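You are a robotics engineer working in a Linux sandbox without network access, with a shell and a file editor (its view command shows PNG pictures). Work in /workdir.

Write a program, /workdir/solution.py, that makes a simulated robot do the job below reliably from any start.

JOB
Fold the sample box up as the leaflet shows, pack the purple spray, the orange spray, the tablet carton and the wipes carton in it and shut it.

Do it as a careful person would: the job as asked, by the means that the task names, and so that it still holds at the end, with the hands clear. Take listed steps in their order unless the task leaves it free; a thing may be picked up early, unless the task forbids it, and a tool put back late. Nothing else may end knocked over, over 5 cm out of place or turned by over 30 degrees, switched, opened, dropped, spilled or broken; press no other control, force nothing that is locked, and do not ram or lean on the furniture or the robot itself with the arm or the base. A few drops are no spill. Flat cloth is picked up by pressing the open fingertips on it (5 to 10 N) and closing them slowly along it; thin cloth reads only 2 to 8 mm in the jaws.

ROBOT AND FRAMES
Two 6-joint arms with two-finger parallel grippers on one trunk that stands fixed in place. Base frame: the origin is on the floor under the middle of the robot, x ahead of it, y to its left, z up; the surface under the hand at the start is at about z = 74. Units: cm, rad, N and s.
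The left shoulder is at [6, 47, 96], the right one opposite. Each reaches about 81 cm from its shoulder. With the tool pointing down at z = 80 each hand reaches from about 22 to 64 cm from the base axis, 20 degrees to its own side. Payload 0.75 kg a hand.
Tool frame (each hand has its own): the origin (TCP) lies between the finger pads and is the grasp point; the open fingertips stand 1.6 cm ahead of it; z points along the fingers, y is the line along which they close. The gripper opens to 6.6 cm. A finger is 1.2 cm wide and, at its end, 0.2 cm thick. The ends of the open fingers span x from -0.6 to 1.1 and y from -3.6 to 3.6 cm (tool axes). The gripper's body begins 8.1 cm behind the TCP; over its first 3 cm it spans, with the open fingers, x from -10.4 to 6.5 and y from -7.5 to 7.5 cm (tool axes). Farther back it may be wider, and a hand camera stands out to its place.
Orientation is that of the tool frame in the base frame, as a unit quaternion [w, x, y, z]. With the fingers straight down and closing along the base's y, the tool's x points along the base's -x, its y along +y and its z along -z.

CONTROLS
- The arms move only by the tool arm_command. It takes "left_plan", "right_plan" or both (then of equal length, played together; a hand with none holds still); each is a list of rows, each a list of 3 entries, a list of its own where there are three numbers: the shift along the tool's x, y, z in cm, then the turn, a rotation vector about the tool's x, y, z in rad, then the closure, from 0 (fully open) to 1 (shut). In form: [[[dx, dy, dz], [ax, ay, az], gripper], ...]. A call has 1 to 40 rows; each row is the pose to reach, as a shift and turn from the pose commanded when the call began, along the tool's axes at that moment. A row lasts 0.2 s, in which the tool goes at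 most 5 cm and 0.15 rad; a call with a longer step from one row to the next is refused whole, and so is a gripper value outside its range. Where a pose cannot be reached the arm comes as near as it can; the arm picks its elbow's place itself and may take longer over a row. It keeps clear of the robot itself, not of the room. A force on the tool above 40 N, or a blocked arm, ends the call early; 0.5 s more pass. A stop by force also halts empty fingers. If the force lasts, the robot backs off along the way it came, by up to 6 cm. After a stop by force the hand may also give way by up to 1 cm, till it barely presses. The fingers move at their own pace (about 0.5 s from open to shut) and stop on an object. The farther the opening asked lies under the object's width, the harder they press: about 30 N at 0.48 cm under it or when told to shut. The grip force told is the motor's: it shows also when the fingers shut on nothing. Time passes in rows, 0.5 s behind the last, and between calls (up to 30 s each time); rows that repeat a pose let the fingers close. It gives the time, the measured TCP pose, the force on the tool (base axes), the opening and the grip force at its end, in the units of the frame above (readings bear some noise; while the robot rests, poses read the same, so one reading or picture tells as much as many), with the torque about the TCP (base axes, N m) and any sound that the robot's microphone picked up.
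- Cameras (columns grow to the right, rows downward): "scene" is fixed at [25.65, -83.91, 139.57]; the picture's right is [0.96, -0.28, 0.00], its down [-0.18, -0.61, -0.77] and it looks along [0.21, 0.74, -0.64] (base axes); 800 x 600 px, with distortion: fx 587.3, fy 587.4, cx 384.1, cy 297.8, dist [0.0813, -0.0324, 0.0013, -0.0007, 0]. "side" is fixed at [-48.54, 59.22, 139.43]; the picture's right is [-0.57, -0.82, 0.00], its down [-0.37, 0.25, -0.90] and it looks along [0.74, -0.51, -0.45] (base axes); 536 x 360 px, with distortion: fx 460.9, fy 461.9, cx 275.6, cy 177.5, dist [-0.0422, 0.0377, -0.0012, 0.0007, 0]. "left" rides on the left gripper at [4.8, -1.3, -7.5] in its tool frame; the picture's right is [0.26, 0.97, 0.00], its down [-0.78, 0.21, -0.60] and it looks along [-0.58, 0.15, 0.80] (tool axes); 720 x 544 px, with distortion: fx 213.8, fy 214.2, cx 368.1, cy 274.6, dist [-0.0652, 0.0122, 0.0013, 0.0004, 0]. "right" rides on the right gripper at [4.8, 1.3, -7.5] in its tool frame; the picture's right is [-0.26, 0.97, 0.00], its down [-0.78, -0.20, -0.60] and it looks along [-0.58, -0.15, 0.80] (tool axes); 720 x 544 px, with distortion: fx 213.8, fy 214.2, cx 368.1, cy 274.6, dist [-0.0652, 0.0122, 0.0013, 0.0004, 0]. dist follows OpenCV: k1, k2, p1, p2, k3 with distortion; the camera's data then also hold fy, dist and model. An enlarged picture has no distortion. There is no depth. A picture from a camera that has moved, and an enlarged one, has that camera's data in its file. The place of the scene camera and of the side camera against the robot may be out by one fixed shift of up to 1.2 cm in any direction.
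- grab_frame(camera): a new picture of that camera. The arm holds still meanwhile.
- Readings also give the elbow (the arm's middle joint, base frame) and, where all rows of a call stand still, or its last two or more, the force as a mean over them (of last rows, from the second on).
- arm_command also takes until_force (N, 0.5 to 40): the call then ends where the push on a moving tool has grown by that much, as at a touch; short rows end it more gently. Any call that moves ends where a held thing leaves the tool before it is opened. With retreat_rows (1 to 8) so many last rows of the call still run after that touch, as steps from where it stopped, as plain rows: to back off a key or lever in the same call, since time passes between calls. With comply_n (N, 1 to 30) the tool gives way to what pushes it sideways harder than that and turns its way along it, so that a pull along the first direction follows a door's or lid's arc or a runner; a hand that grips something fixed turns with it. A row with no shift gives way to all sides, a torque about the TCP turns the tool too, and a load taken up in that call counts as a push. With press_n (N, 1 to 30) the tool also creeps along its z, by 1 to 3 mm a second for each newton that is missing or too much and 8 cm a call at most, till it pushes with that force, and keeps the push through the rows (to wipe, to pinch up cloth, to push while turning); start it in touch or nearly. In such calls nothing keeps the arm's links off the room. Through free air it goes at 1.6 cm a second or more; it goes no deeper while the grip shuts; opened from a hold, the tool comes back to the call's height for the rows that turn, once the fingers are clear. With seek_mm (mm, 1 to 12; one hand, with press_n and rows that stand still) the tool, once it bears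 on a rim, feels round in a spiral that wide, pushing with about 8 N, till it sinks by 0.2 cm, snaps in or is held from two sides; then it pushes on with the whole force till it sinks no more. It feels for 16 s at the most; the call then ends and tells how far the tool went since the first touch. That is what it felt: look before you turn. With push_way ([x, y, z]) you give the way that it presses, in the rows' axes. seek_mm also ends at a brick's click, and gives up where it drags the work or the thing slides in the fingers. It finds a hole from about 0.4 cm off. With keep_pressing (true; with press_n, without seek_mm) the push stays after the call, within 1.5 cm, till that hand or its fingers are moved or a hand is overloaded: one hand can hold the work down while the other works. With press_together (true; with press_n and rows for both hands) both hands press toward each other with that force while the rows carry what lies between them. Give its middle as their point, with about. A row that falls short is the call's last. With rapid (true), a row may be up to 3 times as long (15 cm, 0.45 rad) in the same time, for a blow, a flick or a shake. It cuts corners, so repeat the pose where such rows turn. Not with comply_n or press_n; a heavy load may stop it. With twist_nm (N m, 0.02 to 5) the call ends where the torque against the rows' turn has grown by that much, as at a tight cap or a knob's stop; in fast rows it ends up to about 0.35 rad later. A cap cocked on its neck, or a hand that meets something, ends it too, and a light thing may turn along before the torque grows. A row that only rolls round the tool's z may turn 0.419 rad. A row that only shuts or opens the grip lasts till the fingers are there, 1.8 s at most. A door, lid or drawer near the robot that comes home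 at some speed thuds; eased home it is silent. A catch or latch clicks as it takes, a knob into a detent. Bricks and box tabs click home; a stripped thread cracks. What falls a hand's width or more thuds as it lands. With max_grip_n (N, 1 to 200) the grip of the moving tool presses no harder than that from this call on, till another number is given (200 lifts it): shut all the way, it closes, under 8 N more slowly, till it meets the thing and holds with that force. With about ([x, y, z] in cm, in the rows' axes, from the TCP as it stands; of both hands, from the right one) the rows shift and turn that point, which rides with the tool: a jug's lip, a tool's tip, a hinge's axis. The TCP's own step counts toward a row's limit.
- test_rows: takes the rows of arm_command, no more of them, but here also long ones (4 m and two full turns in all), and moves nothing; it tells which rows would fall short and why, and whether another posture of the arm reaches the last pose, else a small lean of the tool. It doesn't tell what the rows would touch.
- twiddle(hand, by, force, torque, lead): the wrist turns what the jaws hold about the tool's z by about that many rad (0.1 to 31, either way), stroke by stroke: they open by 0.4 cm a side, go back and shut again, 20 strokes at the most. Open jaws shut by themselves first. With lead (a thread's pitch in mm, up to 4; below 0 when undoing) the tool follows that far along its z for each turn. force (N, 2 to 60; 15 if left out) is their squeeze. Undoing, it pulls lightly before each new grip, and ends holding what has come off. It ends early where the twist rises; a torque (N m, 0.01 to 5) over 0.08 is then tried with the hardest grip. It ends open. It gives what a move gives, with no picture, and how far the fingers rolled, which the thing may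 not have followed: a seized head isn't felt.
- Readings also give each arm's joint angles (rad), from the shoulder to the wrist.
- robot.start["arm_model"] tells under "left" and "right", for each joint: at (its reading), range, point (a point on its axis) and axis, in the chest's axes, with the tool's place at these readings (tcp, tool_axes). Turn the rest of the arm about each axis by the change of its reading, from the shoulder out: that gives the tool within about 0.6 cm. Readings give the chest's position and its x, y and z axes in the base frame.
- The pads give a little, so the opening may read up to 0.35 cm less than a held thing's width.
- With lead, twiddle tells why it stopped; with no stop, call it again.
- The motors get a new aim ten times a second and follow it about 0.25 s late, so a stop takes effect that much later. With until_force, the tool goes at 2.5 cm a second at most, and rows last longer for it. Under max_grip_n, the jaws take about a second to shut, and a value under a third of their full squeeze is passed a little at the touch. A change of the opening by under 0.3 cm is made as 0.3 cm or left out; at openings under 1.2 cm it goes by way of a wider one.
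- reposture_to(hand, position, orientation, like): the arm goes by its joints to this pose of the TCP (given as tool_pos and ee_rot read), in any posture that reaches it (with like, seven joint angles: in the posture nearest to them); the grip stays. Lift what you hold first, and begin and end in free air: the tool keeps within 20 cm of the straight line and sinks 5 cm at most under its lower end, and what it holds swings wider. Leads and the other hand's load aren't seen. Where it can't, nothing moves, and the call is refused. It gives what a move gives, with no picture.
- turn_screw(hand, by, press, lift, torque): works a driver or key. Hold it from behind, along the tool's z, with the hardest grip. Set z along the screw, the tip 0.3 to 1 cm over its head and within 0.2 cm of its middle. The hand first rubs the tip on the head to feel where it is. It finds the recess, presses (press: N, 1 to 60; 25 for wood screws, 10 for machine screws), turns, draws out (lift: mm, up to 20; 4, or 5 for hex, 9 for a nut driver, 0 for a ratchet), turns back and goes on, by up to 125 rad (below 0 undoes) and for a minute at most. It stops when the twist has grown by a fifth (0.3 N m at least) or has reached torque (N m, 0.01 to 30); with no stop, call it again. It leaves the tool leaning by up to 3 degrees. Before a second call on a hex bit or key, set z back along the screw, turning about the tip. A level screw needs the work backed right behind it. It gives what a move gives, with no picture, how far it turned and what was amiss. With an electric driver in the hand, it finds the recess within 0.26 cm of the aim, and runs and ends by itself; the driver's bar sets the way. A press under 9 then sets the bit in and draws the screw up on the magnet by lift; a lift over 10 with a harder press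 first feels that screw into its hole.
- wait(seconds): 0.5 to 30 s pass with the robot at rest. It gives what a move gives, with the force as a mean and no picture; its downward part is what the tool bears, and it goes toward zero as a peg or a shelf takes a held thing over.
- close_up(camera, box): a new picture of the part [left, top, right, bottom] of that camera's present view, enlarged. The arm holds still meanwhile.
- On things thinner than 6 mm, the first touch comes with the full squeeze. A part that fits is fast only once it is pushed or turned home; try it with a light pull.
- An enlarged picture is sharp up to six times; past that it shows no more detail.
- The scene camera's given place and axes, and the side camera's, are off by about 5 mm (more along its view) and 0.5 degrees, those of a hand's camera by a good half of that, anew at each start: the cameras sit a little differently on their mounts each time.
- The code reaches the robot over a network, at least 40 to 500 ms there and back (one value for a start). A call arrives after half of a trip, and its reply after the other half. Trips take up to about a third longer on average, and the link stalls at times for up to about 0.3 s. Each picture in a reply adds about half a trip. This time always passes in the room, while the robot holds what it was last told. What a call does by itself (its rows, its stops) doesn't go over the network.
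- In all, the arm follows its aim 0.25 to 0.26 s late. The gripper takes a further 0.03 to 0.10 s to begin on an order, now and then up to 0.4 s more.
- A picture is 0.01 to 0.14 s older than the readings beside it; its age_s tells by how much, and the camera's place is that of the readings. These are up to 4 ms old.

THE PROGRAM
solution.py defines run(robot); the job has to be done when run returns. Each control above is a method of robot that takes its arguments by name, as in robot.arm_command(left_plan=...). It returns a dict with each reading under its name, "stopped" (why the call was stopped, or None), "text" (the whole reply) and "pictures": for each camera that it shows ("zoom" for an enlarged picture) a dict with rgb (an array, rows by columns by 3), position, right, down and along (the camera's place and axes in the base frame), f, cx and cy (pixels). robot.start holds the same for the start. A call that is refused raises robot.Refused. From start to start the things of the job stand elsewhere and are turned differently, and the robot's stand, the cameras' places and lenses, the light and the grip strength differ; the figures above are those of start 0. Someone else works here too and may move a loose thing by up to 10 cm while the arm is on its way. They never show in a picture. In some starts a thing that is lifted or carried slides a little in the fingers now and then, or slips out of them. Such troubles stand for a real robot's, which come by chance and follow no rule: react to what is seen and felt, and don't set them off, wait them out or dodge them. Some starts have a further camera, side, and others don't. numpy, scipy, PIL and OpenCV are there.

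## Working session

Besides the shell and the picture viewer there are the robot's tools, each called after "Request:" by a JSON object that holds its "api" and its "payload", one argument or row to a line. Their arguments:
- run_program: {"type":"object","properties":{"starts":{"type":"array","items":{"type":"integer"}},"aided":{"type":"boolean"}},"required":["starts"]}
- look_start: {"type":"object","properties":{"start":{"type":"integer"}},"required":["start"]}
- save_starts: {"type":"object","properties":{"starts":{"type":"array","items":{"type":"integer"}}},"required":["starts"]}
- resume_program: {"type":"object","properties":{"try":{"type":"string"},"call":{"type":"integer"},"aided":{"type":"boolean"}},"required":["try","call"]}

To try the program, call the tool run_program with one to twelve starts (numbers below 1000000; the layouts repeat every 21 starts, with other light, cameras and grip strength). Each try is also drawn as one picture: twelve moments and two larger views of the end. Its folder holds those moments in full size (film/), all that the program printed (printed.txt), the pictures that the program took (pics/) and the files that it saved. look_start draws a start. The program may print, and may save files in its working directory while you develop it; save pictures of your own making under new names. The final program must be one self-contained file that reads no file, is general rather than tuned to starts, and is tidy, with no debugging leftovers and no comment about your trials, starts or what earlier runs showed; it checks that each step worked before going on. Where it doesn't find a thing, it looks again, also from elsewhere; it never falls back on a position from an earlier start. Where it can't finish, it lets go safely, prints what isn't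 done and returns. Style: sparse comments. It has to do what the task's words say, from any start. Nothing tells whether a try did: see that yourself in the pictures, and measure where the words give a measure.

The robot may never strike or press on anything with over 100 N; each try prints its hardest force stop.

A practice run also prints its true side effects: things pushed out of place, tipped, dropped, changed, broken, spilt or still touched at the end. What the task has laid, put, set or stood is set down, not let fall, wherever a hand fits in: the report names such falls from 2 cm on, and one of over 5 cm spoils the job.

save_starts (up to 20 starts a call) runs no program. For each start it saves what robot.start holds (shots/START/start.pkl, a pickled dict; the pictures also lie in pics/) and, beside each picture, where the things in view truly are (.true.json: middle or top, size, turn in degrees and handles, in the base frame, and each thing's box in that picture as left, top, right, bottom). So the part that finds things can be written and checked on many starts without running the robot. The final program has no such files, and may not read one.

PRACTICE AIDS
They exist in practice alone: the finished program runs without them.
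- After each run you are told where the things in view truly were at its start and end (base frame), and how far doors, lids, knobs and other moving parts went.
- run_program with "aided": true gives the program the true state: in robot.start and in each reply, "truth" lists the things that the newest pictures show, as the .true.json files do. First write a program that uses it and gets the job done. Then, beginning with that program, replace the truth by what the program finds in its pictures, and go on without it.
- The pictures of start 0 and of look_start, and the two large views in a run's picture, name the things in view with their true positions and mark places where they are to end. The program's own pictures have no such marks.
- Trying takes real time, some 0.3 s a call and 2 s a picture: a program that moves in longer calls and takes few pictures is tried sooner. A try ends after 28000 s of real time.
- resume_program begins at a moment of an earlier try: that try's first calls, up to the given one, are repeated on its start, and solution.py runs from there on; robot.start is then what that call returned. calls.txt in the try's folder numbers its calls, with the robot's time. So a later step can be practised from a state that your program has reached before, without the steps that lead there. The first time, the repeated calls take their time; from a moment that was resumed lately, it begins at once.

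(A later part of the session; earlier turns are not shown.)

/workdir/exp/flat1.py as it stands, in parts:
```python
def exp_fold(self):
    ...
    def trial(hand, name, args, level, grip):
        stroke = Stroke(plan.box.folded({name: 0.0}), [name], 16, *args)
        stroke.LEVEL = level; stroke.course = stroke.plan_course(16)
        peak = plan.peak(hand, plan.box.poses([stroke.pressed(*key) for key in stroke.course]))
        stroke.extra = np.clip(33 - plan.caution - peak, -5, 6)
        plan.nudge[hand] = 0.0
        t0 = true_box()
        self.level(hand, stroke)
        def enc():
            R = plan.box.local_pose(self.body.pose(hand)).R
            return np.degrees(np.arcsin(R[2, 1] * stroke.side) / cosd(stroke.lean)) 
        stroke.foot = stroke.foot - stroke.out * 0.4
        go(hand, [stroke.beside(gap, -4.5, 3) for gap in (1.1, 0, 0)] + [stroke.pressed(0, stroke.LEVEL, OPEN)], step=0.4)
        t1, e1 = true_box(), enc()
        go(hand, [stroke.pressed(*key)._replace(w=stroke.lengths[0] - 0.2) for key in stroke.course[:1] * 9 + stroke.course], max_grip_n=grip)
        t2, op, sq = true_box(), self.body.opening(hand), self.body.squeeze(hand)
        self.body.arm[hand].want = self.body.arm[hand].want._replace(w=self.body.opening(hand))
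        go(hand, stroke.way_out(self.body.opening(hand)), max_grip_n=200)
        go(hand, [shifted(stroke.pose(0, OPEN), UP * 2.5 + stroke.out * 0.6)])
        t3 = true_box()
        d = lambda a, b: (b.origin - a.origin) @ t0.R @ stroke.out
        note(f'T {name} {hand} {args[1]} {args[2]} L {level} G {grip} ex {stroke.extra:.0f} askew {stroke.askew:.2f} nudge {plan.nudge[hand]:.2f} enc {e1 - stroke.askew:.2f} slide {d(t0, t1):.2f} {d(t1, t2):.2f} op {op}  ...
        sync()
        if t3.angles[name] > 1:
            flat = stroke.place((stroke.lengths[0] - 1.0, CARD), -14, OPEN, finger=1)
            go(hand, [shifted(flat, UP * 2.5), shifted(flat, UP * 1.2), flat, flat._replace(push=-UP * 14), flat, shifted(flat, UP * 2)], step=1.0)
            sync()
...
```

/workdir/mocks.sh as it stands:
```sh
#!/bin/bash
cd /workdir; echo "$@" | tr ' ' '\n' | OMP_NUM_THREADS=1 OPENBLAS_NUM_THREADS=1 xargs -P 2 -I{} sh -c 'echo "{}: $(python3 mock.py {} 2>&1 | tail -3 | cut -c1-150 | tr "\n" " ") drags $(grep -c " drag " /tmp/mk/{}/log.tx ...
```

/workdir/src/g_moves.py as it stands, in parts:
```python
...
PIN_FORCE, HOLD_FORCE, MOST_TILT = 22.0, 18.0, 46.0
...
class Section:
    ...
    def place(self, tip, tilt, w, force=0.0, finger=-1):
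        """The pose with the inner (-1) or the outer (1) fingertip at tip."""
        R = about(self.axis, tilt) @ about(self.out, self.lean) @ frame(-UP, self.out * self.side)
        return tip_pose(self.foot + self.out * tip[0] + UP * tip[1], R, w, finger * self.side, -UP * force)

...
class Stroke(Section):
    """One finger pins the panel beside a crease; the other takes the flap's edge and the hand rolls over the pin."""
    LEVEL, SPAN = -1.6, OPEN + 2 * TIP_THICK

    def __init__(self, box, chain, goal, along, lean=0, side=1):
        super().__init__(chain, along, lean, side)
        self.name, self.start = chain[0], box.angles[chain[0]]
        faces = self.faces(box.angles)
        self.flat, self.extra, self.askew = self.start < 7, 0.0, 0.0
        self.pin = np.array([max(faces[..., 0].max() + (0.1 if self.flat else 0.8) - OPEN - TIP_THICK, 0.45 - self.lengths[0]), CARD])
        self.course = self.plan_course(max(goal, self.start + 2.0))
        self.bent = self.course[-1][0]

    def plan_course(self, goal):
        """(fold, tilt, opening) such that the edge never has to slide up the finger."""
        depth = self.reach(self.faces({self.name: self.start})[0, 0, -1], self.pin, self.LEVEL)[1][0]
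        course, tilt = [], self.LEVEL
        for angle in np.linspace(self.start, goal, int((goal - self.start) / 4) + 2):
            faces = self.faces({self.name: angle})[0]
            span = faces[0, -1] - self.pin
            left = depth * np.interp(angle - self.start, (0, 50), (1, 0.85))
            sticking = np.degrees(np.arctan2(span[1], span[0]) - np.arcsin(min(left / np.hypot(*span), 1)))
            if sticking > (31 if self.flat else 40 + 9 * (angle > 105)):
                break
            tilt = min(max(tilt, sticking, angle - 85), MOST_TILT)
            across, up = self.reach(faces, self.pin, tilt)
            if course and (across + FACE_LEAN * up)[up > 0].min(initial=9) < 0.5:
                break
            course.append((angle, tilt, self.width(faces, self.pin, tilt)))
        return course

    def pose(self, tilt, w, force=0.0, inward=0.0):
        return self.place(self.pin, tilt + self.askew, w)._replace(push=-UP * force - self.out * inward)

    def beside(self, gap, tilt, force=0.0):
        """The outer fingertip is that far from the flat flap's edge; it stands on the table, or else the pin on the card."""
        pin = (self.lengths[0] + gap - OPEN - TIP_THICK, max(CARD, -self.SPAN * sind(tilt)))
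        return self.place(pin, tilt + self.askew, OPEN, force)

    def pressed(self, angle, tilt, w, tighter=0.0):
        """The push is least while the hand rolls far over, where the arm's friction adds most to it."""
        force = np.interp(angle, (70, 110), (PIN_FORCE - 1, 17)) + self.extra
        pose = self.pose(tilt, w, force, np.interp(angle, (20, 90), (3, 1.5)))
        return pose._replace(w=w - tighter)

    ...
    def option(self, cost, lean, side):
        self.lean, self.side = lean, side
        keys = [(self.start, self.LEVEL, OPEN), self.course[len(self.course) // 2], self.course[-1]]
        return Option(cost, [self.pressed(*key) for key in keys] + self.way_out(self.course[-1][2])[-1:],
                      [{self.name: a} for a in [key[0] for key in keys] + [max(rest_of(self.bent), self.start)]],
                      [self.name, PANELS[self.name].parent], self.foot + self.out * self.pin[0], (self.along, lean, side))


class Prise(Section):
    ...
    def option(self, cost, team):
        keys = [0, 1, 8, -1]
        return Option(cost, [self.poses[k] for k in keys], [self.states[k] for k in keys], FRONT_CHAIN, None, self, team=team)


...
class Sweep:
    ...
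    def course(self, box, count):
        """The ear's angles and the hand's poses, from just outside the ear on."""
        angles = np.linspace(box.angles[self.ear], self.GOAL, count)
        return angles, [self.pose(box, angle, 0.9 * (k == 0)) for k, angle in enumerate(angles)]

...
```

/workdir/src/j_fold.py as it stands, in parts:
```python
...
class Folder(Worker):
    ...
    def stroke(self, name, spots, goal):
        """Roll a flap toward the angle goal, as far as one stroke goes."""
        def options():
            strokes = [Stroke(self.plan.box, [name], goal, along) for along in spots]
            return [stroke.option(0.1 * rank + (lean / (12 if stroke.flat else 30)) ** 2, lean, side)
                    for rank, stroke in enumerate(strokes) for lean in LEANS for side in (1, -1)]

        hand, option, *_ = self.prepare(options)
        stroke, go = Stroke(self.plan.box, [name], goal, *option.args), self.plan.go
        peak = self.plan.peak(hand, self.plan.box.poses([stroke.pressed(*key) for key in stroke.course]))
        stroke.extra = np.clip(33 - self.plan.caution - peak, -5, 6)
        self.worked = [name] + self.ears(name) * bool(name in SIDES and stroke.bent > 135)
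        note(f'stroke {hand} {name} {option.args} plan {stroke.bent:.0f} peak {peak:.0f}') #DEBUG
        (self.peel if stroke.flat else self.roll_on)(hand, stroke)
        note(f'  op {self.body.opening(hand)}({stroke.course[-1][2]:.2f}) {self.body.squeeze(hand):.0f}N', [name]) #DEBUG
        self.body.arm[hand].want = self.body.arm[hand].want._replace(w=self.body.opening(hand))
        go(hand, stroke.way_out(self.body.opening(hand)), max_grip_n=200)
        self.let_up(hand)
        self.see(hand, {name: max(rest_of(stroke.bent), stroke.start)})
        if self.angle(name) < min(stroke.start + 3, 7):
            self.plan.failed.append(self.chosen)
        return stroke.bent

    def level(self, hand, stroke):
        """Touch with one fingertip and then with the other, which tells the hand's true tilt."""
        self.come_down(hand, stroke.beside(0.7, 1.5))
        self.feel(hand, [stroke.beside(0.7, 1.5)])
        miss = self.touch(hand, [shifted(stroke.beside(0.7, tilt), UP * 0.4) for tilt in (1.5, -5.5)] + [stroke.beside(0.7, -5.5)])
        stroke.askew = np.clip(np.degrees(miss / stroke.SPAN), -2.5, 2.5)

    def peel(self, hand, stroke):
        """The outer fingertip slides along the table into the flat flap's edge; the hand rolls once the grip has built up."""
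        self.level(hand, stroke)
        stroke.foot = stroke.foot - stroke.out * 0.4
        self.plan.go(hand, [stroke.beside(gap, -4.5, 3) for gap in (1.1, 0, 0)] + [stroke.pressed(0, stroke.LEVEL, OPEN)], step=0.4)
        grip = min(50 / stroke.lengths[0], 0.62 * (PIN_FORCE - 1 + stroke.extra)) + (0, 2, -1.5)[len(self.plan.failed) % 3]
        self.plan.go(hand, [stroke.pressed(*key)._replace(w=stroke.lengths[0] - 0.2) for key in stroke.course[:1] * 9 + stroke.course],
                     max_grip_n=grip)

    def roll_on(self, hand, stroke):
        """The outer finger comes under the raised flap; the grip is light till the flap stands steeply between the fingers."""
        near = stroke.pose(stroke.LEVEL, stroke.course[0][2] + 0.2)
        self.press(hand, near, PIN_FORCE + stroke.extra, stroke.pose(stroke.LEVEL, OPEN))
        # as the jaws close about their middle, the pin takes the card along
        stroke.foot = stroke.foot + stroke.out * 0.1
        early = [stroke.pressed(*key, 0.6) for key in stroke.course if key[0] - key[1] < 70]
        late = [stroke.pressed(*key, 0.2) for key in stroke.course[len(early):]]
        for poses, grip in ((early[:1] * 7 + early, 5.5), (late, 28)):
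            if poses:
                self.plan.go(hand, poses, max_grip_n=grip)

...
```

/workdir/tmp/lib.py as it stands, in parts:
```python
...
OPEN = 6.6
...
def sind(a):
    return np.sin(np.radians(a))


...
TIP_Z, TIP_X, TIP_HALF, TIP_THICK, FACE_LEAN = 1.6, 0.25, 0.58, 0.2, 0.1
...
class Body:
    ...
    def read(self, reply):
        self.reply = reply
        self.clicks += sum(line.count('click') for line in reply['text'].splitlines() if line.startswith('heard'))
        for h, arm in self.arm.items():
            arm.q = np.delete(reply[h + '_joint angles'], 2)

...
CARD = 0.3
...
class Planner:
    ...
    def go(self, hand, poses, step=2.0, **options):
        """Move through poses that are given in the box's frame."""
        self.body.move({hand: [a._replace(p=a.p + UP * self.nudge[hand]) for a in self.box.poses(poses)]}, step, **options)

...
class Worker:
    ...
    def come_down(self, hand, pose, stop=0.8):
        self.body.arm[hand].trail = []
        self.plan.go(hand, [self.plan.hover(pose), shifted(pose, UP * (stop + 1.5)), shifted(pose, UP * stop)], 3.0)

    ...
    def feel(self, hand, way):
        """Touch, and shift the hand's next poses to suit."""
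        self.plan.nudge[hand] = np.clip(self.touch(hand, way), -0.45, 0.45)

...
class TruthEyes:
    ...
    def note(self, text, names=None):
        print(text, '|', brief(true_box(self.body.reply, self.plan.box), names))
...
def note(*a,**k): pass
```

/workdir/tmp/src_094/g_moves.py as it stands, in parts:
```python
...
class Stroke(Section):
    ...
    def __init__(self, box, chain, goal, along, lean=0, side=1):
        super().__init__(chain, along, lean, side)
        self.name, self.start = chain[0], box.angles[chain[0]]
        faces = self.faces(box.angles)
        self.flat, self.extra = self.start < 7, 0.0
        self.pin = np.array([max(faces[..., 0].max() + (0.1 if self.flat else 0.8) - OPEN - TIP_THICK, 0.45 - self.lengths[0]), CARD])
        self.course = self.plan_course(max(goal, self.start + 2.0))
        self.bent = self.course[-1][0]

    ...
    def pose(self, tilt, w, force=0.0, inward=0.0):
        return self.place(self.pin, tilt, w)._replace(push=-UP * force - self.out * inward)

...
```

```bash
cd /workdir; python3 - <<'EOF'
import re
p='src/g_moves.py'; s=open(p).read()
s=s.replace('''    LEVEL, SPAN = -1.6, OPEN + 2 * TIP_THICK

    def __init__(self, box, chain, goal, along, lean=0, side=1):''','''
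    def __init__(self, box, chain, goal, along, lean=0, side=1, dip=-3.0):''')
s=s.replace('''        self.flat, self.extra, self.askew = self.start < 7, 0.0, 0.0
''','''        self.flat, self.extra = self.start < 7, 0.0
        self.level = dip if self.flat else -1.6
''')
s=s.replace("self.pin, self.LEVEL)[1][0]","self.pin, self.level)[1][0]").replace("course, tilt = [], self.LEVEL","course, tilt = [], self.level")
s=s.replace("return self.place(self.pin, tilt + self.askew, w)._replace","return self.place(self.pin, tilt, w)._replace")
s=s.replace('''    def beside(self, gap, tilt, force=0.0):
        """The outer fingertip is that far from the flat flap's edge; it stands on the table, or else the pin on the card."""
        pin = (self.lengths[0] + gap - OPEN - TIP_THICK, max(CARD, -self.SPAN * sind(tilt)))
        return self.place(pin, tilt + self.askew, OPEN, force)
''','''    def beside(self, gap, force=0.0):
        """The outer fingertip stands on the table, that far from the flat flap's edge."""
        return self.place((self.lengths[0] + gap - OPEN - TIP_THICK, CARD), self.level, OPEN, force)
''')
s=s.replace("keys = [(self.start, self.LEVEL, OPEN)","keys = [(self.start, self.level, OPEN)")
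open(p,'w').write(s)
p='src/j_fold.py'; s=open(p).read()
a=s.index("    def level(self, hand, stroke):"); b=s.index("    def roll_on(")
s=s[:a]+'''    def peel(self, hand, stroke):
        """The outer fingertip slides along the table into the flat flap's edge; the hand rolls once the grip has built up."""
        self.come_down(hand, stroke.beside(0.7))
        self.feel(hand, [stroke.beside(0.7)])
        stroke.foot = stroke.foot - stroke.out * 0.4
        self.plan.go(hand, [stroke.beside(gap, 2) for gap in (1.1, 0, 0)] + [stroke.pressed(0, stroke.level, OPEN)], step=0.4)
        self.plan.go(hand, [stroke.pressed(*key)._replace(w=stroke.lengths[0] - 0.2) for key in stroke.course[:1] * 9 + stroke.course],
                     max_grip_n=min(12.5, 0.62 * (PIN_FORCE - 1 + stroke.extra)))

'''+s[b:]
s=s.replace("stroke.LEVEL","stroke.level")
s=s.replace('''        stroke, go = Stroke(self.plan.box, [name], goal, *option.args), self.plan.go
''','''        dip, go = (-3.0, -3.7, -2.3)[len(self.plan.failed) % 3], self.plan.go
        stroke = Stroke(self.plan.box, [name], goal, *option.args, dip)
''')
s=s.replace("note(f'stroke {hand} {name} {option.args} plan {stroke.bent:.0f} peak {peak:.0f}')","note(f'stroke {hand} {name} {option.args} plan {stroke.bent:.0f} peak {peak:.0f} dip {dip}')")
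open(p,'w').write(s)
EOF
grep -n "LEVEL" src/*.py
./b.sh; ./mocks.sh 0 1 2 3 4 5 6 7 8 9 10 11 12 13 14 15 16 17 18 19
```

```text
0: the box is folded, packed and shut mock ok 1348.1999999999994 534  drags 3 puts 4 !! 1
1: the box is folded, packed and shut mock ok 1488.5999999999985 582  drags 7 puts 4 !! 1
2: the box is folded, packed and shut mock ok 1413.999999999999 557  drags 5 puts 4 !! 1
3: the box is folded, packed and shut mock ok 1533.1999999999998 601  drags 9 puts 4 !! 1
4: the box is folded, packed and shut mock ok 1437.5999999999992 573  drags 6 puts 4 !! 1
5: the box is folded, packed and shut mock ok 1515.5999999999992 596  drags 7 puts 4 !! 1
7: the box is folded, packed and shut mock ok 1379.1999999999994 542  drags 3 puts 4 !! 1
6: the box is folded, packed and shut mock ok 1531.1999999999991 608  drags 8 puts 5 !! 1
8: the box is folded, packed and shut mock ok 1483.9999999999993 578  drags 7 puts 4 !! 1
9: the box is folded, packed and shut mock ok 1482.6 588  drags 7 puts 4 !! 1
10: the box is folded, packed and shut mock ok 1541.399999999999 597  drags 8 puts 4 !! 1
11: the box is folded, packed and shut mock ok 1548.7999999999993 601  drags 8 puts 4 !! 1
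12: the box is folded, packed and shut mock ok 1423.3999999999994 570  drags 7 puts 4 !! 1
13: the box is folded, packed and shut mock ok 1502.999999999999 586  drags 7 puts 4 !! 1
14: the box is folded, packed and shut mock ok 1529.799999999999 597  drags 5 puts 5 !! 1
15: the box is folded, packed and shut mock ok 1429.7999999999997 569  drags 6 puts 4 !! 1
16: the box is folded, packed and shut mock ok 1426.1999999999996 562  drags 5 puts 4 !! 1
17: the box is folded, packed and shut mock ok 1386.5999999999995 548  drags 4 puts 4 !! 1
18: the box is folded, packed and shut mock ok 1523.8000000000002 597  drags 9 puts 4 !! 1
19: the box is folded, packed and shut mock ok 1539.9999999999989 602  drags 8 puts 4 !! 1
```

Request:
{"api": "run_program", "payload": {
  "starts": [21,37,26,32,22,23,25,27],
  "aided": true
}}

```text
start 21: the program ran to its end; ended at 1681 s after 1585 calls; force stops 0; side effects: none; picture: runs/097_start21/film.png
truly, at the start (base frame, cm): sample box middle [43.4, -14.5, 74.1], turned 165.0 degrees; purple spray middle [31.5, 19.7, 76.1], turned -25.0 degrees; sample box inside top [43.3, -14.6, 74.3], turned 165.0 degrees; orange spray middle [37.3, 17.0, 76.1], turned -25.0 degrees; tablet carton middle [66.2, 16.3, 75.1], turned 137.0 degrees; wipes carton middle [54.1, 18.5, 75.0], turned 91.0 degrees; bottle rest middle [34.3, 18.3, 74.6], turned -25.0 degrees; sample box right side middle [31.7, -11.3, 74.1], turned to 0.0 degrees (shut 90.0, open 0.0); sample box back wall middle [40.6, -24.7, 74.1], turned to -0.0 degrees (shut 90.0, open 0.0); sample box right back ear middle [29.0, -21.4, 74.1], turned to 0.0 degrees (shut 90.0, open 0.0); sample box front wall middle [46.2, -4.3, 74.1], turned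 to -0.0 degrees (shut 90.0, open 0.0); sample box right front ear middle [34.6, -0.9, 74.1], turned to -0.0 degrees (shut 90.0, open 0.0); sample box left side middle [55.0, -17.6, 74.1], turned to 0.0 degrees (shut 90.0, open 0.0); sample box wall top middle [46.9, -1.6, 74.1], turned to -0.0 degrees (shut 90.0, open 0.0); sample box left back ear middle [52.2, -27.8, 74.1], turned to 0.0 degrees (shut 90.0, open 0.0); sample box lid middle [37.9, -34.4, 74.1], turned to 0.0 degrees (shut 90.0, open 0.0)
truly, at the end (base frame, cm): sample box middle [31.8, 0.1, 74.1], turned 169.0 degrees; purple spray middle [30.9, -6.0, 75.9], turned 80.0 degrees; sample box inside top [31.7, -0.1, 74.3], turned 169.0 degrees; orange spray middle [31.0, -2.0, 75.9], turned -101.0 degrees; tablet carton middle [37.1, 1.9, 75.4], turned 170.0 degrees; wipes carton middle [28.9, 4.9, 75.3], turned 79.0 degrees; bottle rest middle [34.1, 18.3, 74.6], turned -25.0 degrees; sample box wall top middle [33.2, 7.8, 79.0], turned to 85.0 degrees (shut 90.0, open 0.0); sample box back wall middle [30.2, -8.1, 76.6], turned to 86.9 degrees (shut 90.0, open 0.0); sample box lid flap middle [33.1, 6.9, 78.3], turned to 90.1 degrees (shut 90.0, open 0.0); sample box front wall middle [33.3, 8.1, 76.6], turned to 89.4 degrees (shut 90.0, open 0.0); sample box left back ear middle [37.1, -8.9, 76.5], turned to 89.4 degrees (shut 90.0, open 0.0); sample box right lid wing middle [22.6, 1.5, 77.8], turned to 87.9 degrees (shut 90.0, open 0.0); sample box right side middle [22.3, 1.9, 76.6], turned to 90.1 degrees (shut 90.0, open 0.0); sample box lid middle [31.6, -0.7, 79.6], turned to 88.0 degrees (shut 90.0, open 0.0); sample box left lid wing middle [40.7, -1.9, 77.8], turned to 91.3 degrees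 (shut 90.0, open 0.0)
truly, parts that move: sample box right side turns from 90 (shut) to 0 (open) degrees: 0 at the start, 0 to 160.4 on the way, 90.1 at the end; sample box back wall turns from 90 (shut) to 0 (open) degrees: -0 at the start, -0.3 to 90.5 on the way, 86.9 at the end; sample box right back ear turns from 90 (shut) to 0 (open) degrees: 0 at the start, -76.6 to 172 on the way, 89.4 at the end; sample box front wall turns from 90 (shut) to 0 (open) degrees: -0 at the start, -1.8 to 90.6 on the way, 89.4 at the end; sample box right front ear turns from 90 (shut) to 0 (open) degrees: -0 at the start, -76.6 to 163 on the way, 89.6 at the end; sample box left side turns from 90 (shut) to 0 (open) degrees: 0 at the start, 0 to 161.3 on the way, 90.3 at the end; sample box wall top turns from 90 (shut) to 0 (open) degrees: -0 at the start, -0 to 98 on the way, 85 at the end; sample box left back ear turns from 90 (shut) to 0 (open) degrees: 0 at the start, -78.9 to 162 on the way, 89.4 at the end
the box is folded, packed and shut

start 37: the program ran to its end; ended at 1621 s after 1416 calls; force stops 0; side effects: none; picture: runs/097_start37/film.png
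truly, at the start (base frame, cm): sample box middle [41.3, -4.1, 74.2], turned 176.0 degrees; purple spray middle [40.2, 25.5, 76.1], turned -78.0 degrees; sample box inside top [41.3, -4.3, 74.3], turned 176.0 degrees; orange spray middle [41.4, 19.3, 76.1], turned -78.0 degrees; tablet carton middle [54.9, 23.1, 75.1], turned -90.0 degrees; wipes carton middle [62.2, 25.3, 75.0], turned 104.0 degrees; sample box right side middle [29.2, -3.4, 74.2], turned to -0.0 degrees (shut 90.0, open 0.0); bottle rest middle [40.8, 22.4, 74.6], turned -78.0 degrees; sample box right back ear middle [28.6, -13.9, 74.2], turned to 0.0 degrees (shut 90.0, open 0.0); sample box right front ear middle [29.9, 7.3, 74.1], turned to -0.0 degrees (shut 90.0, open 0.0); sample box inner wall middle [42.3, 11.9, 74.1], turned to 0.0 degrees (shut 90.0, open 0.0); sample box back wall middle [40.6, -14.7, 74.1], turned to -0.0 degrees (shut 90.0, open 0.0); sample box front wall middle [41.9, 6.4, 74.1], turned to -0.0 degrees (shut 90.0, open 0.0); sample box wall top middle [42.1, 9.2, 74.1], turned to 0.0 degrees (shut 90.0, open 0.0); sample box right lid wing middle [29.0, -24.3, 74.1], turned to 0.0 degrees (shut 90.0, open 0.0); sample box lid middle [40.0, -24.7, 74.1], turned to 0.0 degrees (shut 90.0, open 0.0)
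truly, at the end (base frame, cm): sample box middle [38.6, 4.0, 74.1], turned 180.0 degrees; purple spray middle [38.8, -1.0, 75.9], turned 89.0 degrees; sample box inside top [38.6, 3.8, 74.3], turned 180.0 degrees; orange spray middle [38.4, 2.1, 75.9], turned -89.0 degrees; tablet carton middle [42.3, 6.4, 75.4], turned -90.0 degrees; wipes carton middle [34.7, 7.4, 75.3], turned 0.0 degrees; bottle rest middle [40.9, 22.5, 74.6], turned -79.0 degrees; sample box wall top middle [38.7, 11.8, 79.0], turned to 84.6 degrees (shut 90.0, open 0.0); sample box front wall middle [38.7, 12.2, 76.6], turned to 89.5 degrees (shut 90.0, open 0.0); sample box inner wall middle [38.7, 11.5, 76.7], turned to 95.3 degrees (shut 90.0, open 0.0); sample box lid flap middle [38.7, 11.1, 76.7], turned to 85.8 degrees (shut 90.0, open 0.0); sample box right side middle [29.0, 4.0, 76.6], turned to 89.4 degrees (shut 90.0, open 0.0); sample box right lid wing middle [29.4, 3.6, 76.9], turned to 89.1 degrees (shut 90.0, open 0.0); sample box right back ear middle [31.6, -3.8, 76.6], turned to 90.1 degrees (shut 90.0, open 0.0); sample box lid middle [38.6, 3.3, 78.8], turned to 93.2 degrees (shut 90.0, open 0.0); sample box back wall middle [38.6, -4.3, 76.6], turned to 88.0 degrees (shut 90.0, open 0.0)
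truly, parts that move: sample box right side turns from 90 (shut) to 0 (open) degrees: -0 at the start, -0 to 161.8 on the way, 89.4 at the end; sample box right back ear turns from 90 (shut) to 0 (open) degrees: 0 at the start, -78.9 to 172 on the way, 90.1 at the end; sample box right front ear turns from 90 (shut) to 0 (open) degrees: -0 at the start, -78.9 to 166.4 on the way, 89.6 at the end; sample box inner wall turns from 90 (shut) to 0 (open) degrees: 0 at the start, 0 to 109.8 on the way, 95.3 at the end; sample box back wall turns from 90 (shut) to 0 (open) degrees: -0 at the start, -0.2 to 90.6 on the way, 88 at the end; sample box front wall turns from 90 (shut) to 0 (open) degrees: -0 at the start, -4.6 to 90.6 on the way, 89.5 at the end; sample box wall top turns from 90 (shut) to 0 (open) degrees: 0 at the start, -0.3 to 97.6 on the way, 84.6 at the end; sample box right lid wing turns from 90 (shut) to 0 (open) degrees: 0 at the start, 0 to 164.8 on the way, 89.1 at the end
the box is folded, packed and shut

start 26: the program ran to its end; ended at 1935 s after 1730 calls; force stops 2, the hardest at 40 N; side effects: none; picture: runs/097_start26/film.png
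truly, at the start (base frame, cm): sample box middle [46.2, -2.8, 74.1], turned -158.0 degrees; purple spray middle [41.0, 25.5, 76.1], turned -8.0 degrees; sample box inside top [46.3, -3.0, 74.3], turned -158.0 degrees; orange spray middle [47.3, 24.6, 76.1], turned -8.0 degrees; tablet carton middle [70.6, 25.1, 75.1], turned -24.0 degrees; wipes carton middle [60.8, 16.8, 75.0], turned -103.0 degrees; sample box right side middle [35.0, -7.4, 74.1], turned to 0.0 degrees (shut 90.0, open 0.0); sample box right front ear middle [31.0, 2.5, 74.1], turned to -0.0 degrees (shut 90.0, open 0.0); sample box front wall middle [42.2, 6.9, 74.1], turned to -0.0 degrees (shut 90.0, open 0.0); sample box right back ear middle [39.1, -17.1, 74.1], turned to 0.0 degrees (shut 90.0, open 0.0); sample box wall top middle [41.2, 9.5, 74.1], turned to -0.0 degrees (shut 90.0, open 0.0); sample box inner wall middle [40.1, 12.0, 74.1], turned to 0.0 degrees (shut 90.0, open 0.0); sample box back wall middle [50.2, -12.6, 74.1], turned to -0.0 degrees (shut 90.0, open 0.0); bottle rest middle [44.1, 25.0, 74.6], turned -8.0 degrees; sample box left side middle [57.4, 1.7, 74.1], turned to 0.0 degrees (shut 90.0, open 0.0); sample box right lid wing middle [43.9, -26.4, 74.1], turned to 0.0 degrees (shut 90.0, open 0.0)
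truly, at the end (base frame, cm): sample box middle [35.1, 4.3, 74.1], turned -155.0 degrees; purple spray middle [37.7, -0.7, 75.9], turned 115.0 degrees; sample box inside top [35.1, 4.1, 74.3], turned -155.0 degrees; orange spray middle [35.6, 2.7, 75.9], turned -71.0 degrees; wipes carton middle [30.1, 6.1, 75.3], turned -156.0 degrees; bottle rest middle [43.4, 25.1, 74.6], turned -10.0 degrees; sample box wall top middle [31.8, 11.4, 79.0], turned to 81.1 degrees (shut 90.0, open 0.0); sample box front wall middle [31.6, 11.7, 76.6], turned to 89.5 degrees (shut 90.0, open 0.0); sample box inner wall middle [31.9, 11.0, 76.7], turned to 98.0 degrees (shut 90.0, open 0.0); sample box lid flap middle [32.1, 10.6, 76.7], turned to 85.9 degrees (shut 90.0, open 0.0); sample box right back ear middle [32.1, -5.8, 76.5], turned to 89.4 degrees (shut 90.0, open 0.0); sample box lid middle [35.4, 3.6, 78.8], turned to 93.8 degrees (shut 90.0, open 0.0); sample box left side middle [43.8, 8.3, 76.6], turned to 89.9 degrees (shut 90.0, open 0.0); sample box left lid wing middle [43.6, 7.7, 76.9], turned to 88.3 degrees (shut 90.0, open 0.0); sample box back wall middle [38.5, -3.2, 76.6], turned to 87.4 degrees (shut 90.0, open 0.0); sample box right lid wing middle [26.9, 0.0, 76.9], turned to 90.2 degrees (shut 90.0, open 0.0)
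truly, parts that move: sample box right side turns from 90 (shut) to 0 (open) degrees: 0 at the start, 0 to 159.6 on the way, 90.3 at the end; sample box right front ear turns from 90 (shut) to 0 (open) degrees: -0 at the start, -71.1 to 169.1 on the way, 89.6 at the end; sample box front wall turns from 90 (shut) to 0 (open) degrees: -0 at the start, -1.1 to 90.6 on the way, 89.5 at the end; sample box right back ear turns from 90 (shut) to 0 (open) degrees: 0 at the start, -71.5 to 169.8 on the way, 89.4 at the end; sample box wall top turns from 90 (shut) to 0 (open) degrees: -0 at the start, -0 to 97.1 on the way, 81.1 at the end; sample box inner wall turns from 90 (shut) to 0 (open) degrees: 0 at the start, 0 to 110 on the way, 98 at the end; sample box back wall turns from 90 (shut) to 0 (open) degrees: -0 at the start, -1.8 to 90.5 on the way, 87.4 at the end; sample box left side turns from 90 (shut) to 0 (open) degrees: 0 at the start, 0 to 160.7 on the way, 89.9 at the end
the box is folded, packed and shut

start 32: the program ran to its end; ended at 2206 s after 1480 calls; force stops 2, the hardest at 40 N; side effects: none; picture: runs/097_start32/film.png
truly, at the start (base frame, cm): sample box middle [46.0, -11.4, 74.1], turned -154.0 degrees; purple spray middle [35.3, 20.0, 76.1], turned -87.0 degrees; sample box inside top [46.1, -11.5, 74.3], turned -154.0 degrees; orange spray middle [35.6, 13.6, 76.1], turned -87.0 degrees; tablet carton middle [48.8, 21.5, 75.1], turned 118.0 degrees; wipes carton middle [57.4, 19.8, 75.0], turned 63.0 degrees; sample box right front ear middle [30.5, -6.9, 74.1], turned to -0.0 degrees (shut 90.0, open 0.0); sample box front wall middle [41.4, -1.8, 74.1], turned to -0.0 degrees (shut 90.0, open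 0.0); sample box wall top middle [40.2, 0.6, 74.1], turned to -0.0 degrees (shut 90.0, open 0.0); bottle rest middle [35.4, 16.8, 74.6], turned -87.0 degrees; sample box right side middle [35.1, -16.6, 74.1], turned to 0.0 degrees (shut 90.0, open 0.0); sample box inner wall middle [39.1, 3.1, 74.1], turned to 0.0 degrees (shut 90.0, open 0.0); sample box right back ear middle [39.6, -26.1, 74.1], turned to 0.0 degrees (shut 90.0, open 0.0); sample box left front ear middle [52.2, 3.5, 74.1], turned to -0.0 degrees (shut 90.0, open 0.0); sample box back wall middle [50.5, -20.9, 74.1], turned to -0.0 degrees (shut 90.0, open 0.0); sample box left side middle [56.9, -6.2, 74.1], turned to 0.0 degrees (shut 90.0, open 0.0)
truly, at the end (base frame, cm): sample box middle [30.0, -1.5, 74.1], turned 174.0 degrees; purple spray middle [30.4, -7.3, 75.9], turned -97.0 degrees; sample box inside top [30.0, -1.7, 74.3], turned 174.0 degrees; orange spray middle [31.7, -3.1, 75.8], turned 81.0 degrees; tablet carton middle [34.3, 1.2, 75.4], turned -96.0 degrees; wipes carton middle [26.6, 1.6, 75.3], turned 173.0 degrees; bottle rest middle [35.8, 16.7, 74.6], turned -88.0 degrees; sample box back wall middle [29.1, -9.7, 76.6], turned to 88.6 degrees (shut 90.0, open 0.0); sample box right back ear middle [22.3, -8.4, 76.5], turned to 93.2 degrees (shut 90.0, open 0.0); sample box left back ear middle [36.1, -10.1, 76.6], turned to 89.5 degrees (shut 90.0, open 0.0); sample box wall top middle [30.9, 6.3, 79.0], turned to 82.0 degrees (shut 90.0, open 0.0); sample box front wall middle [30.9, 6.6, 76.6], turned to 89.5 degrees (shut 90.0, open 0.0); sample box inner wall middle [30.8, 5.9, 76.7], turned to 97.1 degrees (shut 90.0, open 0.0); sample box lid flap middle [30.8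, 5.5, 76.7], turned to 87.4 degrees (shut 90.0, open 0.0); sample box lid middle [30.0, -2.1, 78.8], turned to 92.6 degrees (shut 90.0, open 0.0); sample box right lid wing middle [20.8, -0.8, 76.9], turned to 88.7 degrees (shut 90.0, open 0.0)
truly, parts that move: sample box right front ear turns from 90 (shut) to 0 (open) degrees: -0 at the start, -78 to 169.2 on the way, 89.6 at the end; sample box front wall turns from 90 (shut) to 0 (open) degrees: -0 at the start, -3.7 to 90.7 on the way, 89.5 at the end; sample box wall top turns from 90 (shut) to 0 (open) degrees: -0 at the start, -0.2 to 98.2 on the way, 82 at the end; sample box right side turns from 90 (shut) to 0 (open) degrees: 0 at the start, 0 to 160.8 on the way, 91.4 at the end; sample box inner wall turns from 90 (shut) to 0 (open) degrees: 0 at the start, 0 to 110.2 on the way, 97.1 at the end; sample box right back ear turns from 90 (shut) to 0 (open) degrees: 0 at the start, -77.9 to 172 on the way, 93.2 at the end; sample box left front ear turns from 90 (shut) to 0 (open) degrees: -0 at the start, -78.2 to 172 on the way, 89.6 at the end; sample box back wall turns from 90 (shut) to 0 (open) degrees: -0 at the start, -0.1 to 90.5 on the way, 88.6 at the end
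the box is folded, packed and shut

start 22: the program ran to its end; ended at 2075 s after 1532 calls; force stops 2, the hardest at 40 N; side effects: none; picture: runs/097_start22/film.png
truly, at the start (base frame, cm): sample box middle [42.3, -7.9, 74.1], turned 175.0 degrees; purple spray middle [39.8, 23.9, 76.1], turned -171.0 degrees; sample box inside top [42.2, -8.1, 74.3], turned 175.0 degrees; orange spray middle [33.5, 22.9, 76.1], turned -171.0 degrees; tablet carton middle [49.4, 17.6, 75.1], turned -111.0 degrees; wipes carton middle [59.1, 27.5, 75.0], turned -99.0 degrees; bottle rest middle [36.6, 23.5, 74.6], turned -171.0 degrees; sample box inner wall middle [43.7, 8.0, 74.1], turned to 0.0 degrees (shut 90.0, open 0.0); sample box right side middle [30.2, -6.8, 74.1], turned to 0.0 degrees (shut 90.0, open 0.0); sample box wall top middle [43.5, 5.3, 74.1], turned to -0.0 degrees (shut 90.0, open 0.0); sample box right front ear middle [31.2, 3.9, 74.1], turned to -0.0 degrees (shut 90.0, open 0.0); sample box front wall middle [43.2, 2.6, 74.1], turned to -0.0 degrees (shut 90.0, open 0.0); sample box right back ear middle [29.3, -17.3, 74.1], turned to 0.0 degrees (shut 90.0, open 0.0); sample box back wall middle [41.3, -18.4, 74.1], turned to -0.0 degrees (shut 90.0, open 0.0); sample box left front ear middle [55.2, 1.7, 74.1], turned to -0.0 degrees (shut 90.0, open 0.0); sample box right lid wing middle [29.4, -27.8, 74.1], turned to 0.0 degrees (shut 90.0, open 0.0)
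truly, at the end (base frame, cm): sample box middle [30.0, 0.9, 74.1], turned -168.0 degrees; purple spray middle [32.4, -4.0, 75.9], turned -78.0 degrees; orange spray middle [31.9, -0.8, 75.8], turned 101.0 degrees; tablet carton middle [33.2, 4.1, 75.4], turned -79.0 degrees; wipes carton middle [25.8, 2.4, 75.3], turned 102.0 degrees; bottle rest middle [36.7, 23.1, 74.6], turned -170.0 degrees; sample box wall top middle [28.4, 8.5, 79.0], turned to 88.9 degrees (shut 90.0, open 0.0); sample box right back ear middle [24.9, -8.3, 76.6], turned to 89.4 degrees (shut 90.0, open 0.0); sample box front wall middle [28.3, 8.9, 76.6], turned to 89.4 degrees (shut 90.0, open 0.0); sample box left front ear middle [35.0, 10.0, 76.6], turned to 89.6 degrees (shut 90.0, open 0.0); sample box inner wall middle [28.5, 8.2, 76.6], turned to 90.3 degrees (shut 90.0, open 0.0); sample box lid flap middle [28.6, 7.7, 76.6], turned to 85.7 degrees (shut 90.0, open 0.0); sample box back wall middle [31.8, -7.2, 76.6], turned to 87.5 degrees (shut 90.0, open 0.0); sample box right front ear middle [21.8, 7.1, 76.6], turned to 89.6 degrees (shut 90.0, open 0.0); sample box left back ear middle [38.5, -5.3, 76.6], turned to 89.4 degrees (shut 90.0, open 0.0); folded teal t-shirt middle [47.7, -62.0, 76.9], turned -89.0 degrees
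truly, parts that move: sample box inner wall turns from 90 (shut) to 0 (open) degrees: 0 at the start, 0 to 109.8 on the way, 90.3 at the end; sample box right side turns from 90 (shut) to 0 (open) degrees: 0 at the start, 0 to 161.3 on the way, 89.7 at the end; sample box wall top turns from 90 (shut) to 0 (open) degrees: -0 at the start, -0 to 97.7 on the way, 88.9 at the end; sample box right front ear turns from 90 (shut) to 0 (open) degrees: -0 at the start, -78.2 to 167.4 on the way, 89.6 at the end; sample box front wall turns from 90 (shut) to 0 (open) degrees: -0 at the start, -0.2 to 90.6 on the way, 89.4 at the end; sample box right back ear turns from 90 (shut) to 0 (open) degrees: 0 at the start, -78.1 to 169.9 on the way, 89.4 at the end; sample box back wall turns from 90 (shut) to 0 (open) degrees: -0 at the start, -0.5 to 90.5 on the way, 87.5 at the end; sample box left front ear turns from 90 (shut) to 0 (open) degrees: -0 at the start, -78.9 to 172 on the way, 89.6 at the end
the box is folded, packed and shut

start 23: the program ran to its end; ended at 1887 s after 1511 calls; force stops 0; side effects: none; picture: runs/097_start23/film.png
truly, at the start (base frame, cm): sample box middle [44.7, -5.1, 74.1], turned -178.0 degrees; purple spray middle [37.3, 22.3, 76.1], turned -3.0 degrees; sample box inside top [44.7, -5.3, 74.3], turned -178.0 degrees; orange spray middle [43.7, 21.9, 76.1], turned -3.0 degrees; tablet carton middle [63.2, 12.3, 75.1], turned 94.0 degrees; wipes carton middle [63.1, 21.2, 75.0], turned 13.0 degrees; sample box right back ear middle [33.0, -16.0, 74.1], turned to 0.0 degrees (shut 90.0, open 0.0); sample box right side middle [32.7, -5.5, 74.1], turned to 0.0 degrees (shut 90.0, open 0.0); bottle rest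 middle [40.5, 22.0, 74.6], turned -3.0 degrees; sample box back wall middle [45.0, -15.7, 74.1], turned to -0.0 degrees (shut 90.0, open 0.0); sample box inner wall middle [44.3, 10.9, 74.1], turned to 0.0 degrees (shut 90.0, open 0.0); sample box right lid wing middle [34.3, -26.4, 74.1], turned to 0.0 degrees (shut 90.0, open 0.0); sample box right front ear middle [32.4, 5.3, 74.1], turned to -0.0 degrees (shut 90.0, open 0.0); sample box wall top middle [44.4, 8.2, 74.1], turned to -0.0 degrees (shut 90.0, open 0.0); sample box lid middle [45.3, -25.8, 74.1], turned to 0.0 degrees (shut 90.0, open 0.0); sample box front wall middle [44.5, 5.4, 74.1], turned to -0.0 degrees (shut 90.0, open 0.0)
truly, at the end (base frame, cm): sample box middle [38.7, 4.3, 74.1], turned 179.0 degrees; purple spray middle [38.8, -1.2, 75.9], turned 90.0 degrees; orange spray middle [38.7, 2.0, 75.9], turned -87.0 degrees; tablet carton middle [42.6, 7.4, 75.4], turned 0.0 degrees; wipes carton middle [34.9, 6.5, 75.3], turned 89.0 degrees; bottle rest middle [40.4, 21.8, 74.6], turned -3.0 degrees; sample box right front ear middle [32.0, 12.2, 76.6], turned to 89.6 degrees (shut 90.0, open 0.0); sample box wall top middle [38.8, 12.2, 79.0], turned to 81.3 degrees (shut 90.0, open 0.0); sample box front wall middle [38.8, 12.5, 76.6], turned to 89.6 degrees (shut 90.0, open 0.0); sample box inner wall middle [38.8, 11.8, 76.7], turned to 99.1 degrees (shut 90.0, open 0.0); sample box lid flap middle [38.8, 11.4, 76.7], turned to 85.4 degrees (shut 90.0, open 0.0); sample box right side middle [29.0, 4.5, 76.6], turned to 89.9 degrees (shut 90.0, open 0.0); sample box right lid wing middle [29.5, 4.1, 77.0], turned to 90.0 degrees (shut 90.0, open 0.0); sample box right back ear middle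 [31.6, -3.4, 76.5], turned to 89.5 degrees (shut 90.0, open 0.0); sample box lid middle [38.7, 3.7, 78.8], turned to 92.9 degrees (shut 90.0, open 0.0); sample box back wall middle [38.5, -3.9, 76.6], turned to 88.1 degrees (shut 90.0, open 0.0)
truly, parts that move: sample box right back ear turns from 90 (shut) to 0 (open) degrees: 0 at the start, -76.4 to 167.3 on the way, 89.5 at the end; sample box right side turns from 90 (shut) to 0 (open) degrees: 0 at the start, 0 to 160.6 on the way, 89.9 at the end; sample box back wall turns from 90 (shut) to 0 (open) degrees: -0 at the start, -0.2 to 90.5 on the way, 88.1 at the end; sample box inner wall turns from 90 (shut) to 0 (open) degrees: 0 at the start, 0 to 111.4 on the way, 99.1 at the end; sample box right lid wing turns from 90 (shut) to 0 (open) degrees: 0 at the start, -0.1 to 162.7 on the way, 90 at the end; sample box right front ear turns from 90 (shut) to 0 (open) degrees: -0 at the start, -76.4 to 164.2 on the way, 89.6 at the end; sample box wall top turns from 90 (shut) to 0 (open) degrees: -0 at the start, -0 to 97.2 on the way, 81.3 at the end; sample box lid turns from 90 (shut) to 0 (open) degrees: 0 at the start, -0.8 to 92.9 on the way, 92.9 at the end
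the box is folded, packed and shut

start 25: the program ran to its end; ended at 1575 s after 1463 calls; force stops 4, the hardest at 40 N; side effects: none; picture: runs/097_start25/film.png
truly, at the start (base frame, cm): sample box middle [45.1, -3.2, 74.1], turned 171.0 degrees; purple spray middle [39.0, 26.3, 76.1], turned -76.0 degrees; sample box inside top [45.0, -3.4, 74.3], turned 171.0 degrees; orange spray middle [40.5, 20.1, 76.1], turned -76.0 degrees; tablet carton middle [53.6, 25.3, 75.1], turned 130.0 degrees; wipes carton middle [66.6, 21.7, 75.0], turned -146.0 degrees; sample box right side middle [33.1, -1.4, 74.1], turned to 0.0 degrees (shut 90.0, open 0.0); sample box right back ear middle [31.6, -11.8, 74.1], turned to 0.0 degrees (shut 90.0, open 0.0); sample box right front ear middle [34.7, 9.2, 74.1], turned to -0.0 degrees (shut 90.0, open 0.0); sample box back wall middle [43.5, -13.6, 74.1], turned to -0.0 degrees (shut 90.0, open 0.0); sample box front wall middle [46.6, 7.3, 74.1], turned to -0.0 degrees (shut 90.0, open 0.0); bottle rest middle [39.7, 23.2, 74.6], turned -76.0 degrees; sample box right lid wing middle [31.0, -22.2, 74.1], turned to 0.0 degrees (shut 90.0, open 0.0); sample box wall top middle [47.0, 10.0, 74.1], turned to -0.0 degrees (shut 90.0, open 0.0); sample box inner wall middle [47.4, 12.6, 74.1], turned to 0.0 degrees (shut 90.0, open 0.0); sample box lid middle [42.0, -23.6, 74.1], turned to 0.0 degrees (shut 90.0, open 0.0)
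truly, at the end (base frame, cm): sample box middle [35.3, 1.0, 74.1], turned 167.0 degrees; purple spray middle [34.2, -4.0, 75.9], turned 76.0 degrees; sample box inside top [35.3, 0.8, 74.3], turned 167.0 degrees; orange spray middle [35.0, -0.6, 75.9], turned -103.0 degrees; tablet carton middle [32.5, 4.6, 75.4], turned -104.0 degrees; wipes carton middle [39.5, 2.2, 75.3], turned 167.0 degrees; bottle rest middle [39.7, 23.8, 74.6], turned -77.0 degrees; sample box right front ear middle [30.5, 10.2, 76.6], turned to 89.6 degrees (shut 90.0, open 0.0); sample box wall top middle [37.1, 8.6, 79.0], turned to 82.0 degrees (shut 90.0, open 0.0); sample box front wall middle [37.2, 8.9, 76.6], turned to 89.5 degrees (shut 90.0, open 0.0); sample box back wall middle [33.4, -7.1, 76.6], turned to 87.8 degrees (shut 90.0, open 0.0); sample box inner wall middle [37.0, 8.3, 76.7], turned to 97.1 degrees (shut 90.0, open 0.0); sample box lid flap middle [36.9, 7.8, 76.7], turned to 86.4 degrees (shut 90.0, open 0.0); sample box right back ear middle [26.7, -5.1, 76.6], turned to 89.4 degrees (shut 90.0, open 0.0); sample box left back ear middle [40.3, -8.1, 76.5], turned to 91.8 degrees (shut 90.0, open 0.0); sample box right side middle [25.9, 3.2, 76.6], turned to 89.4 degrees (shut 90.0, open 0.0)
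truly, parts that move: sample box right side turns from 90 (shut) to 0 (open) degrees: 0 at the start, 0 to 161.1 on the way, 89.4 at the end; sample box right back ear turns from 90 (shut) to 0 (open) degrees: 0 at the start, -76.5 to 169.1 on the way, 89.4 at the end; sample box right front ear turns from 90 (shut) to 0 (open) degrees: -0 at the start, -76.5 to 161.4 on the way, 89.6 at the end; sample box back wall turns from 90 (shut) to 0 (open) degrees: -0 at the start, -1.1 to 90.5 on the way, 87.8 at the end; sample box front wall turns from 90 (shut) to 0 (open) degrees: -0 at the start, -0.1 to 90.7 on the way, 89.5 at the end; sample box right lid wing turns from 90 (shut) to 0 (open) degrees: 0 at the start, -0.1 to 162.1 on the way, 87.7 at the end; sample box wall top turns from 90 (shut) to 0 (open) degrees: -0 at the start, -0 to 97.9 on the way, 82 at the end; sample box inner wall turns from 90 (shut) to 0 (open) degrees: 0 at the start, 0 to 111.7 on the way, 97.1 at the end
the box is folded, packed and shut

start 27: the program ran to its end; ended at 2139 s after 1746 calls; force stops 2, the hardest at 40 N; side effects: none; picture: runs/097_start27/film.png
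truly, at the start (base frame, cm): sample box middle [47.9, -7.4, 74.1], turned -165.0 degrees; purple spray middle [39.1, 17.7, 76.1], turned 92.0 degrees; sample box inside top [47.9, -7.5, 74.3], turned -165.0 degrees; orange spray middle [38.9, 24.1, 76.1], turned 92.0 degrees; tablet carton middle [71.8, 23.4, 75.1], turned 26.0 degrees; wipes carton middle [59.1, 24.7, 75.0], turned 72.0 degrees; sample box right front ear middle [33.4, -0.2, 74.1], turned to -0.0 degrees (shut 90.0, open 0.0); sample box right side middle [36.3, -10.6, 74.1], turned to 0.0 degrees (shut 90.0, open 0.0); bottle rest middle [39.1, 20.9, 74.6], turned 92.0 degrees; sample box front wall middle [45.1, 2.8, 74.1], turned to -0.0 degrees (shut 90.0, open 0.0); sample box wall top middle [44.4, 5.5, 74.1], turned to -0.0 degrees (shut 90.0, open 0.0); sample box inner wall middle [43.7, 8.1, 74.1], turned to 0.0 degrees (shut 90.0, open 0.0); sample box right back ear middle [39.1, -20.7, 74.1], turned to 0.0 degrees (shut 90.0, open 0.0); sample box back wall middle [50.7, -17.6, 74.1], turned to -0.0 degrees (shut 90.0, open 0.0); sample box left front ear middle [56.7, 6.2, 74.1], turned to -0.0 degrees (shut 90.0, open 0.0); sample box left side middle [59.5, -4.2, 74.1], turned to 0.0 degrees (shut 90.0, open 0.0)
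truly, at the end (base frame, cm): sample box middle [37.2, 4.0, 74.1], turned -180.0 degrees; purple spray middle [36.6, -2.3, 75.8], turned -93.0 degrees; sample box inside top [37.2, 3.8, 74.3], turned -180.0 degrees; orange spray middle [37.8, 1.7, 75.9], turned 91.0 degrees; tablet carton middle [40.9, 7.1, 75.4], turned -88.0 degrees; bottle rest middle [39.2, 21.2, 74.6], turned 92.0 degrees; sample box wall top middle [37.2, 11.9, 79.0], turned to 80.1 degrees (shut 90.0, open 0.0); sample box front wall middle [37.2, 12.2, 76.6], turned to 89.5 degrees (shut 90.0, open 0.0); sample box inner wall middle [37.2, 11.5, 76.7], turned to 98.9 degrees (shut 90.0, open 0.0); sample box lid flap middle [37.2, 11.0, 76.7], turned to 86.0 degrees (shut 90.0, open 0.0); sample box right side middle [27.5, 4.0, 76.6], turned to 90.1 degrees (shut 90.0, open 0.0); sample box right lid wing middle [28.0, 3.6, 76.9], turned to 90.0 degrees (shut 90.0, open 0.0); sample box right back ear middle [30.3, -3.9, 76.5], turned to 89.4 degrees (shut 90.0, open 0.0); sample box lid middle [37.2, 3.3, 78.8], turned to 93.7 degrees (shut 90.0, open 0.0); sample box back wall middle [37.2, -4.3, 76.6], turned to 87.4 degrees (shut 90.0, open 0.0); folded teal t-shirt middle [52.6, -62.0, 76.9], turned -89.0 degrees
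truly, parts that move: sample box right front ear turns from 90 (shut) to 0 (open) degrees: -0 at the start, -77.5 to 164 on the way, 89.6 at the end; sample box right side turns from 90 (shut) to 0 (open) degrees: 0 at the start, 0 to 160.8 on the way, 90.1 at the end; sample box front wall turns from 90 (shut) to 0 (open) degrees: -0 at the start, -1.6 to 90.6 on the way, 89.5 at the end; sample box wall top turns from 90 (shut) to 0 (open) degrees: -0 at the start, -0 to 97.4 on the way, 80.1 at the end; sample box inner wall turns from 90 (shut) to 0 (open) degrees: 0 at the start, 0 to 110.4 on the way, 98.9 at the end; sample box right back ear turns from 90 (shut) to 0 (open) degrees: 0 at the start, -77.4 to 169.4 on the way, 89.4 at the end; sample box back wall turns from 90 (shut) to 0 (open) degrees: -0 at the start, -0.3 to 90.5 on the way, 87.4 at the end; sample box left front ear turns from 90 (shut) to 0 (open) degrees: -0 at the start, -78.8 to 172 on the way, 89.6 at the end
the box is folded, packed and shut
```

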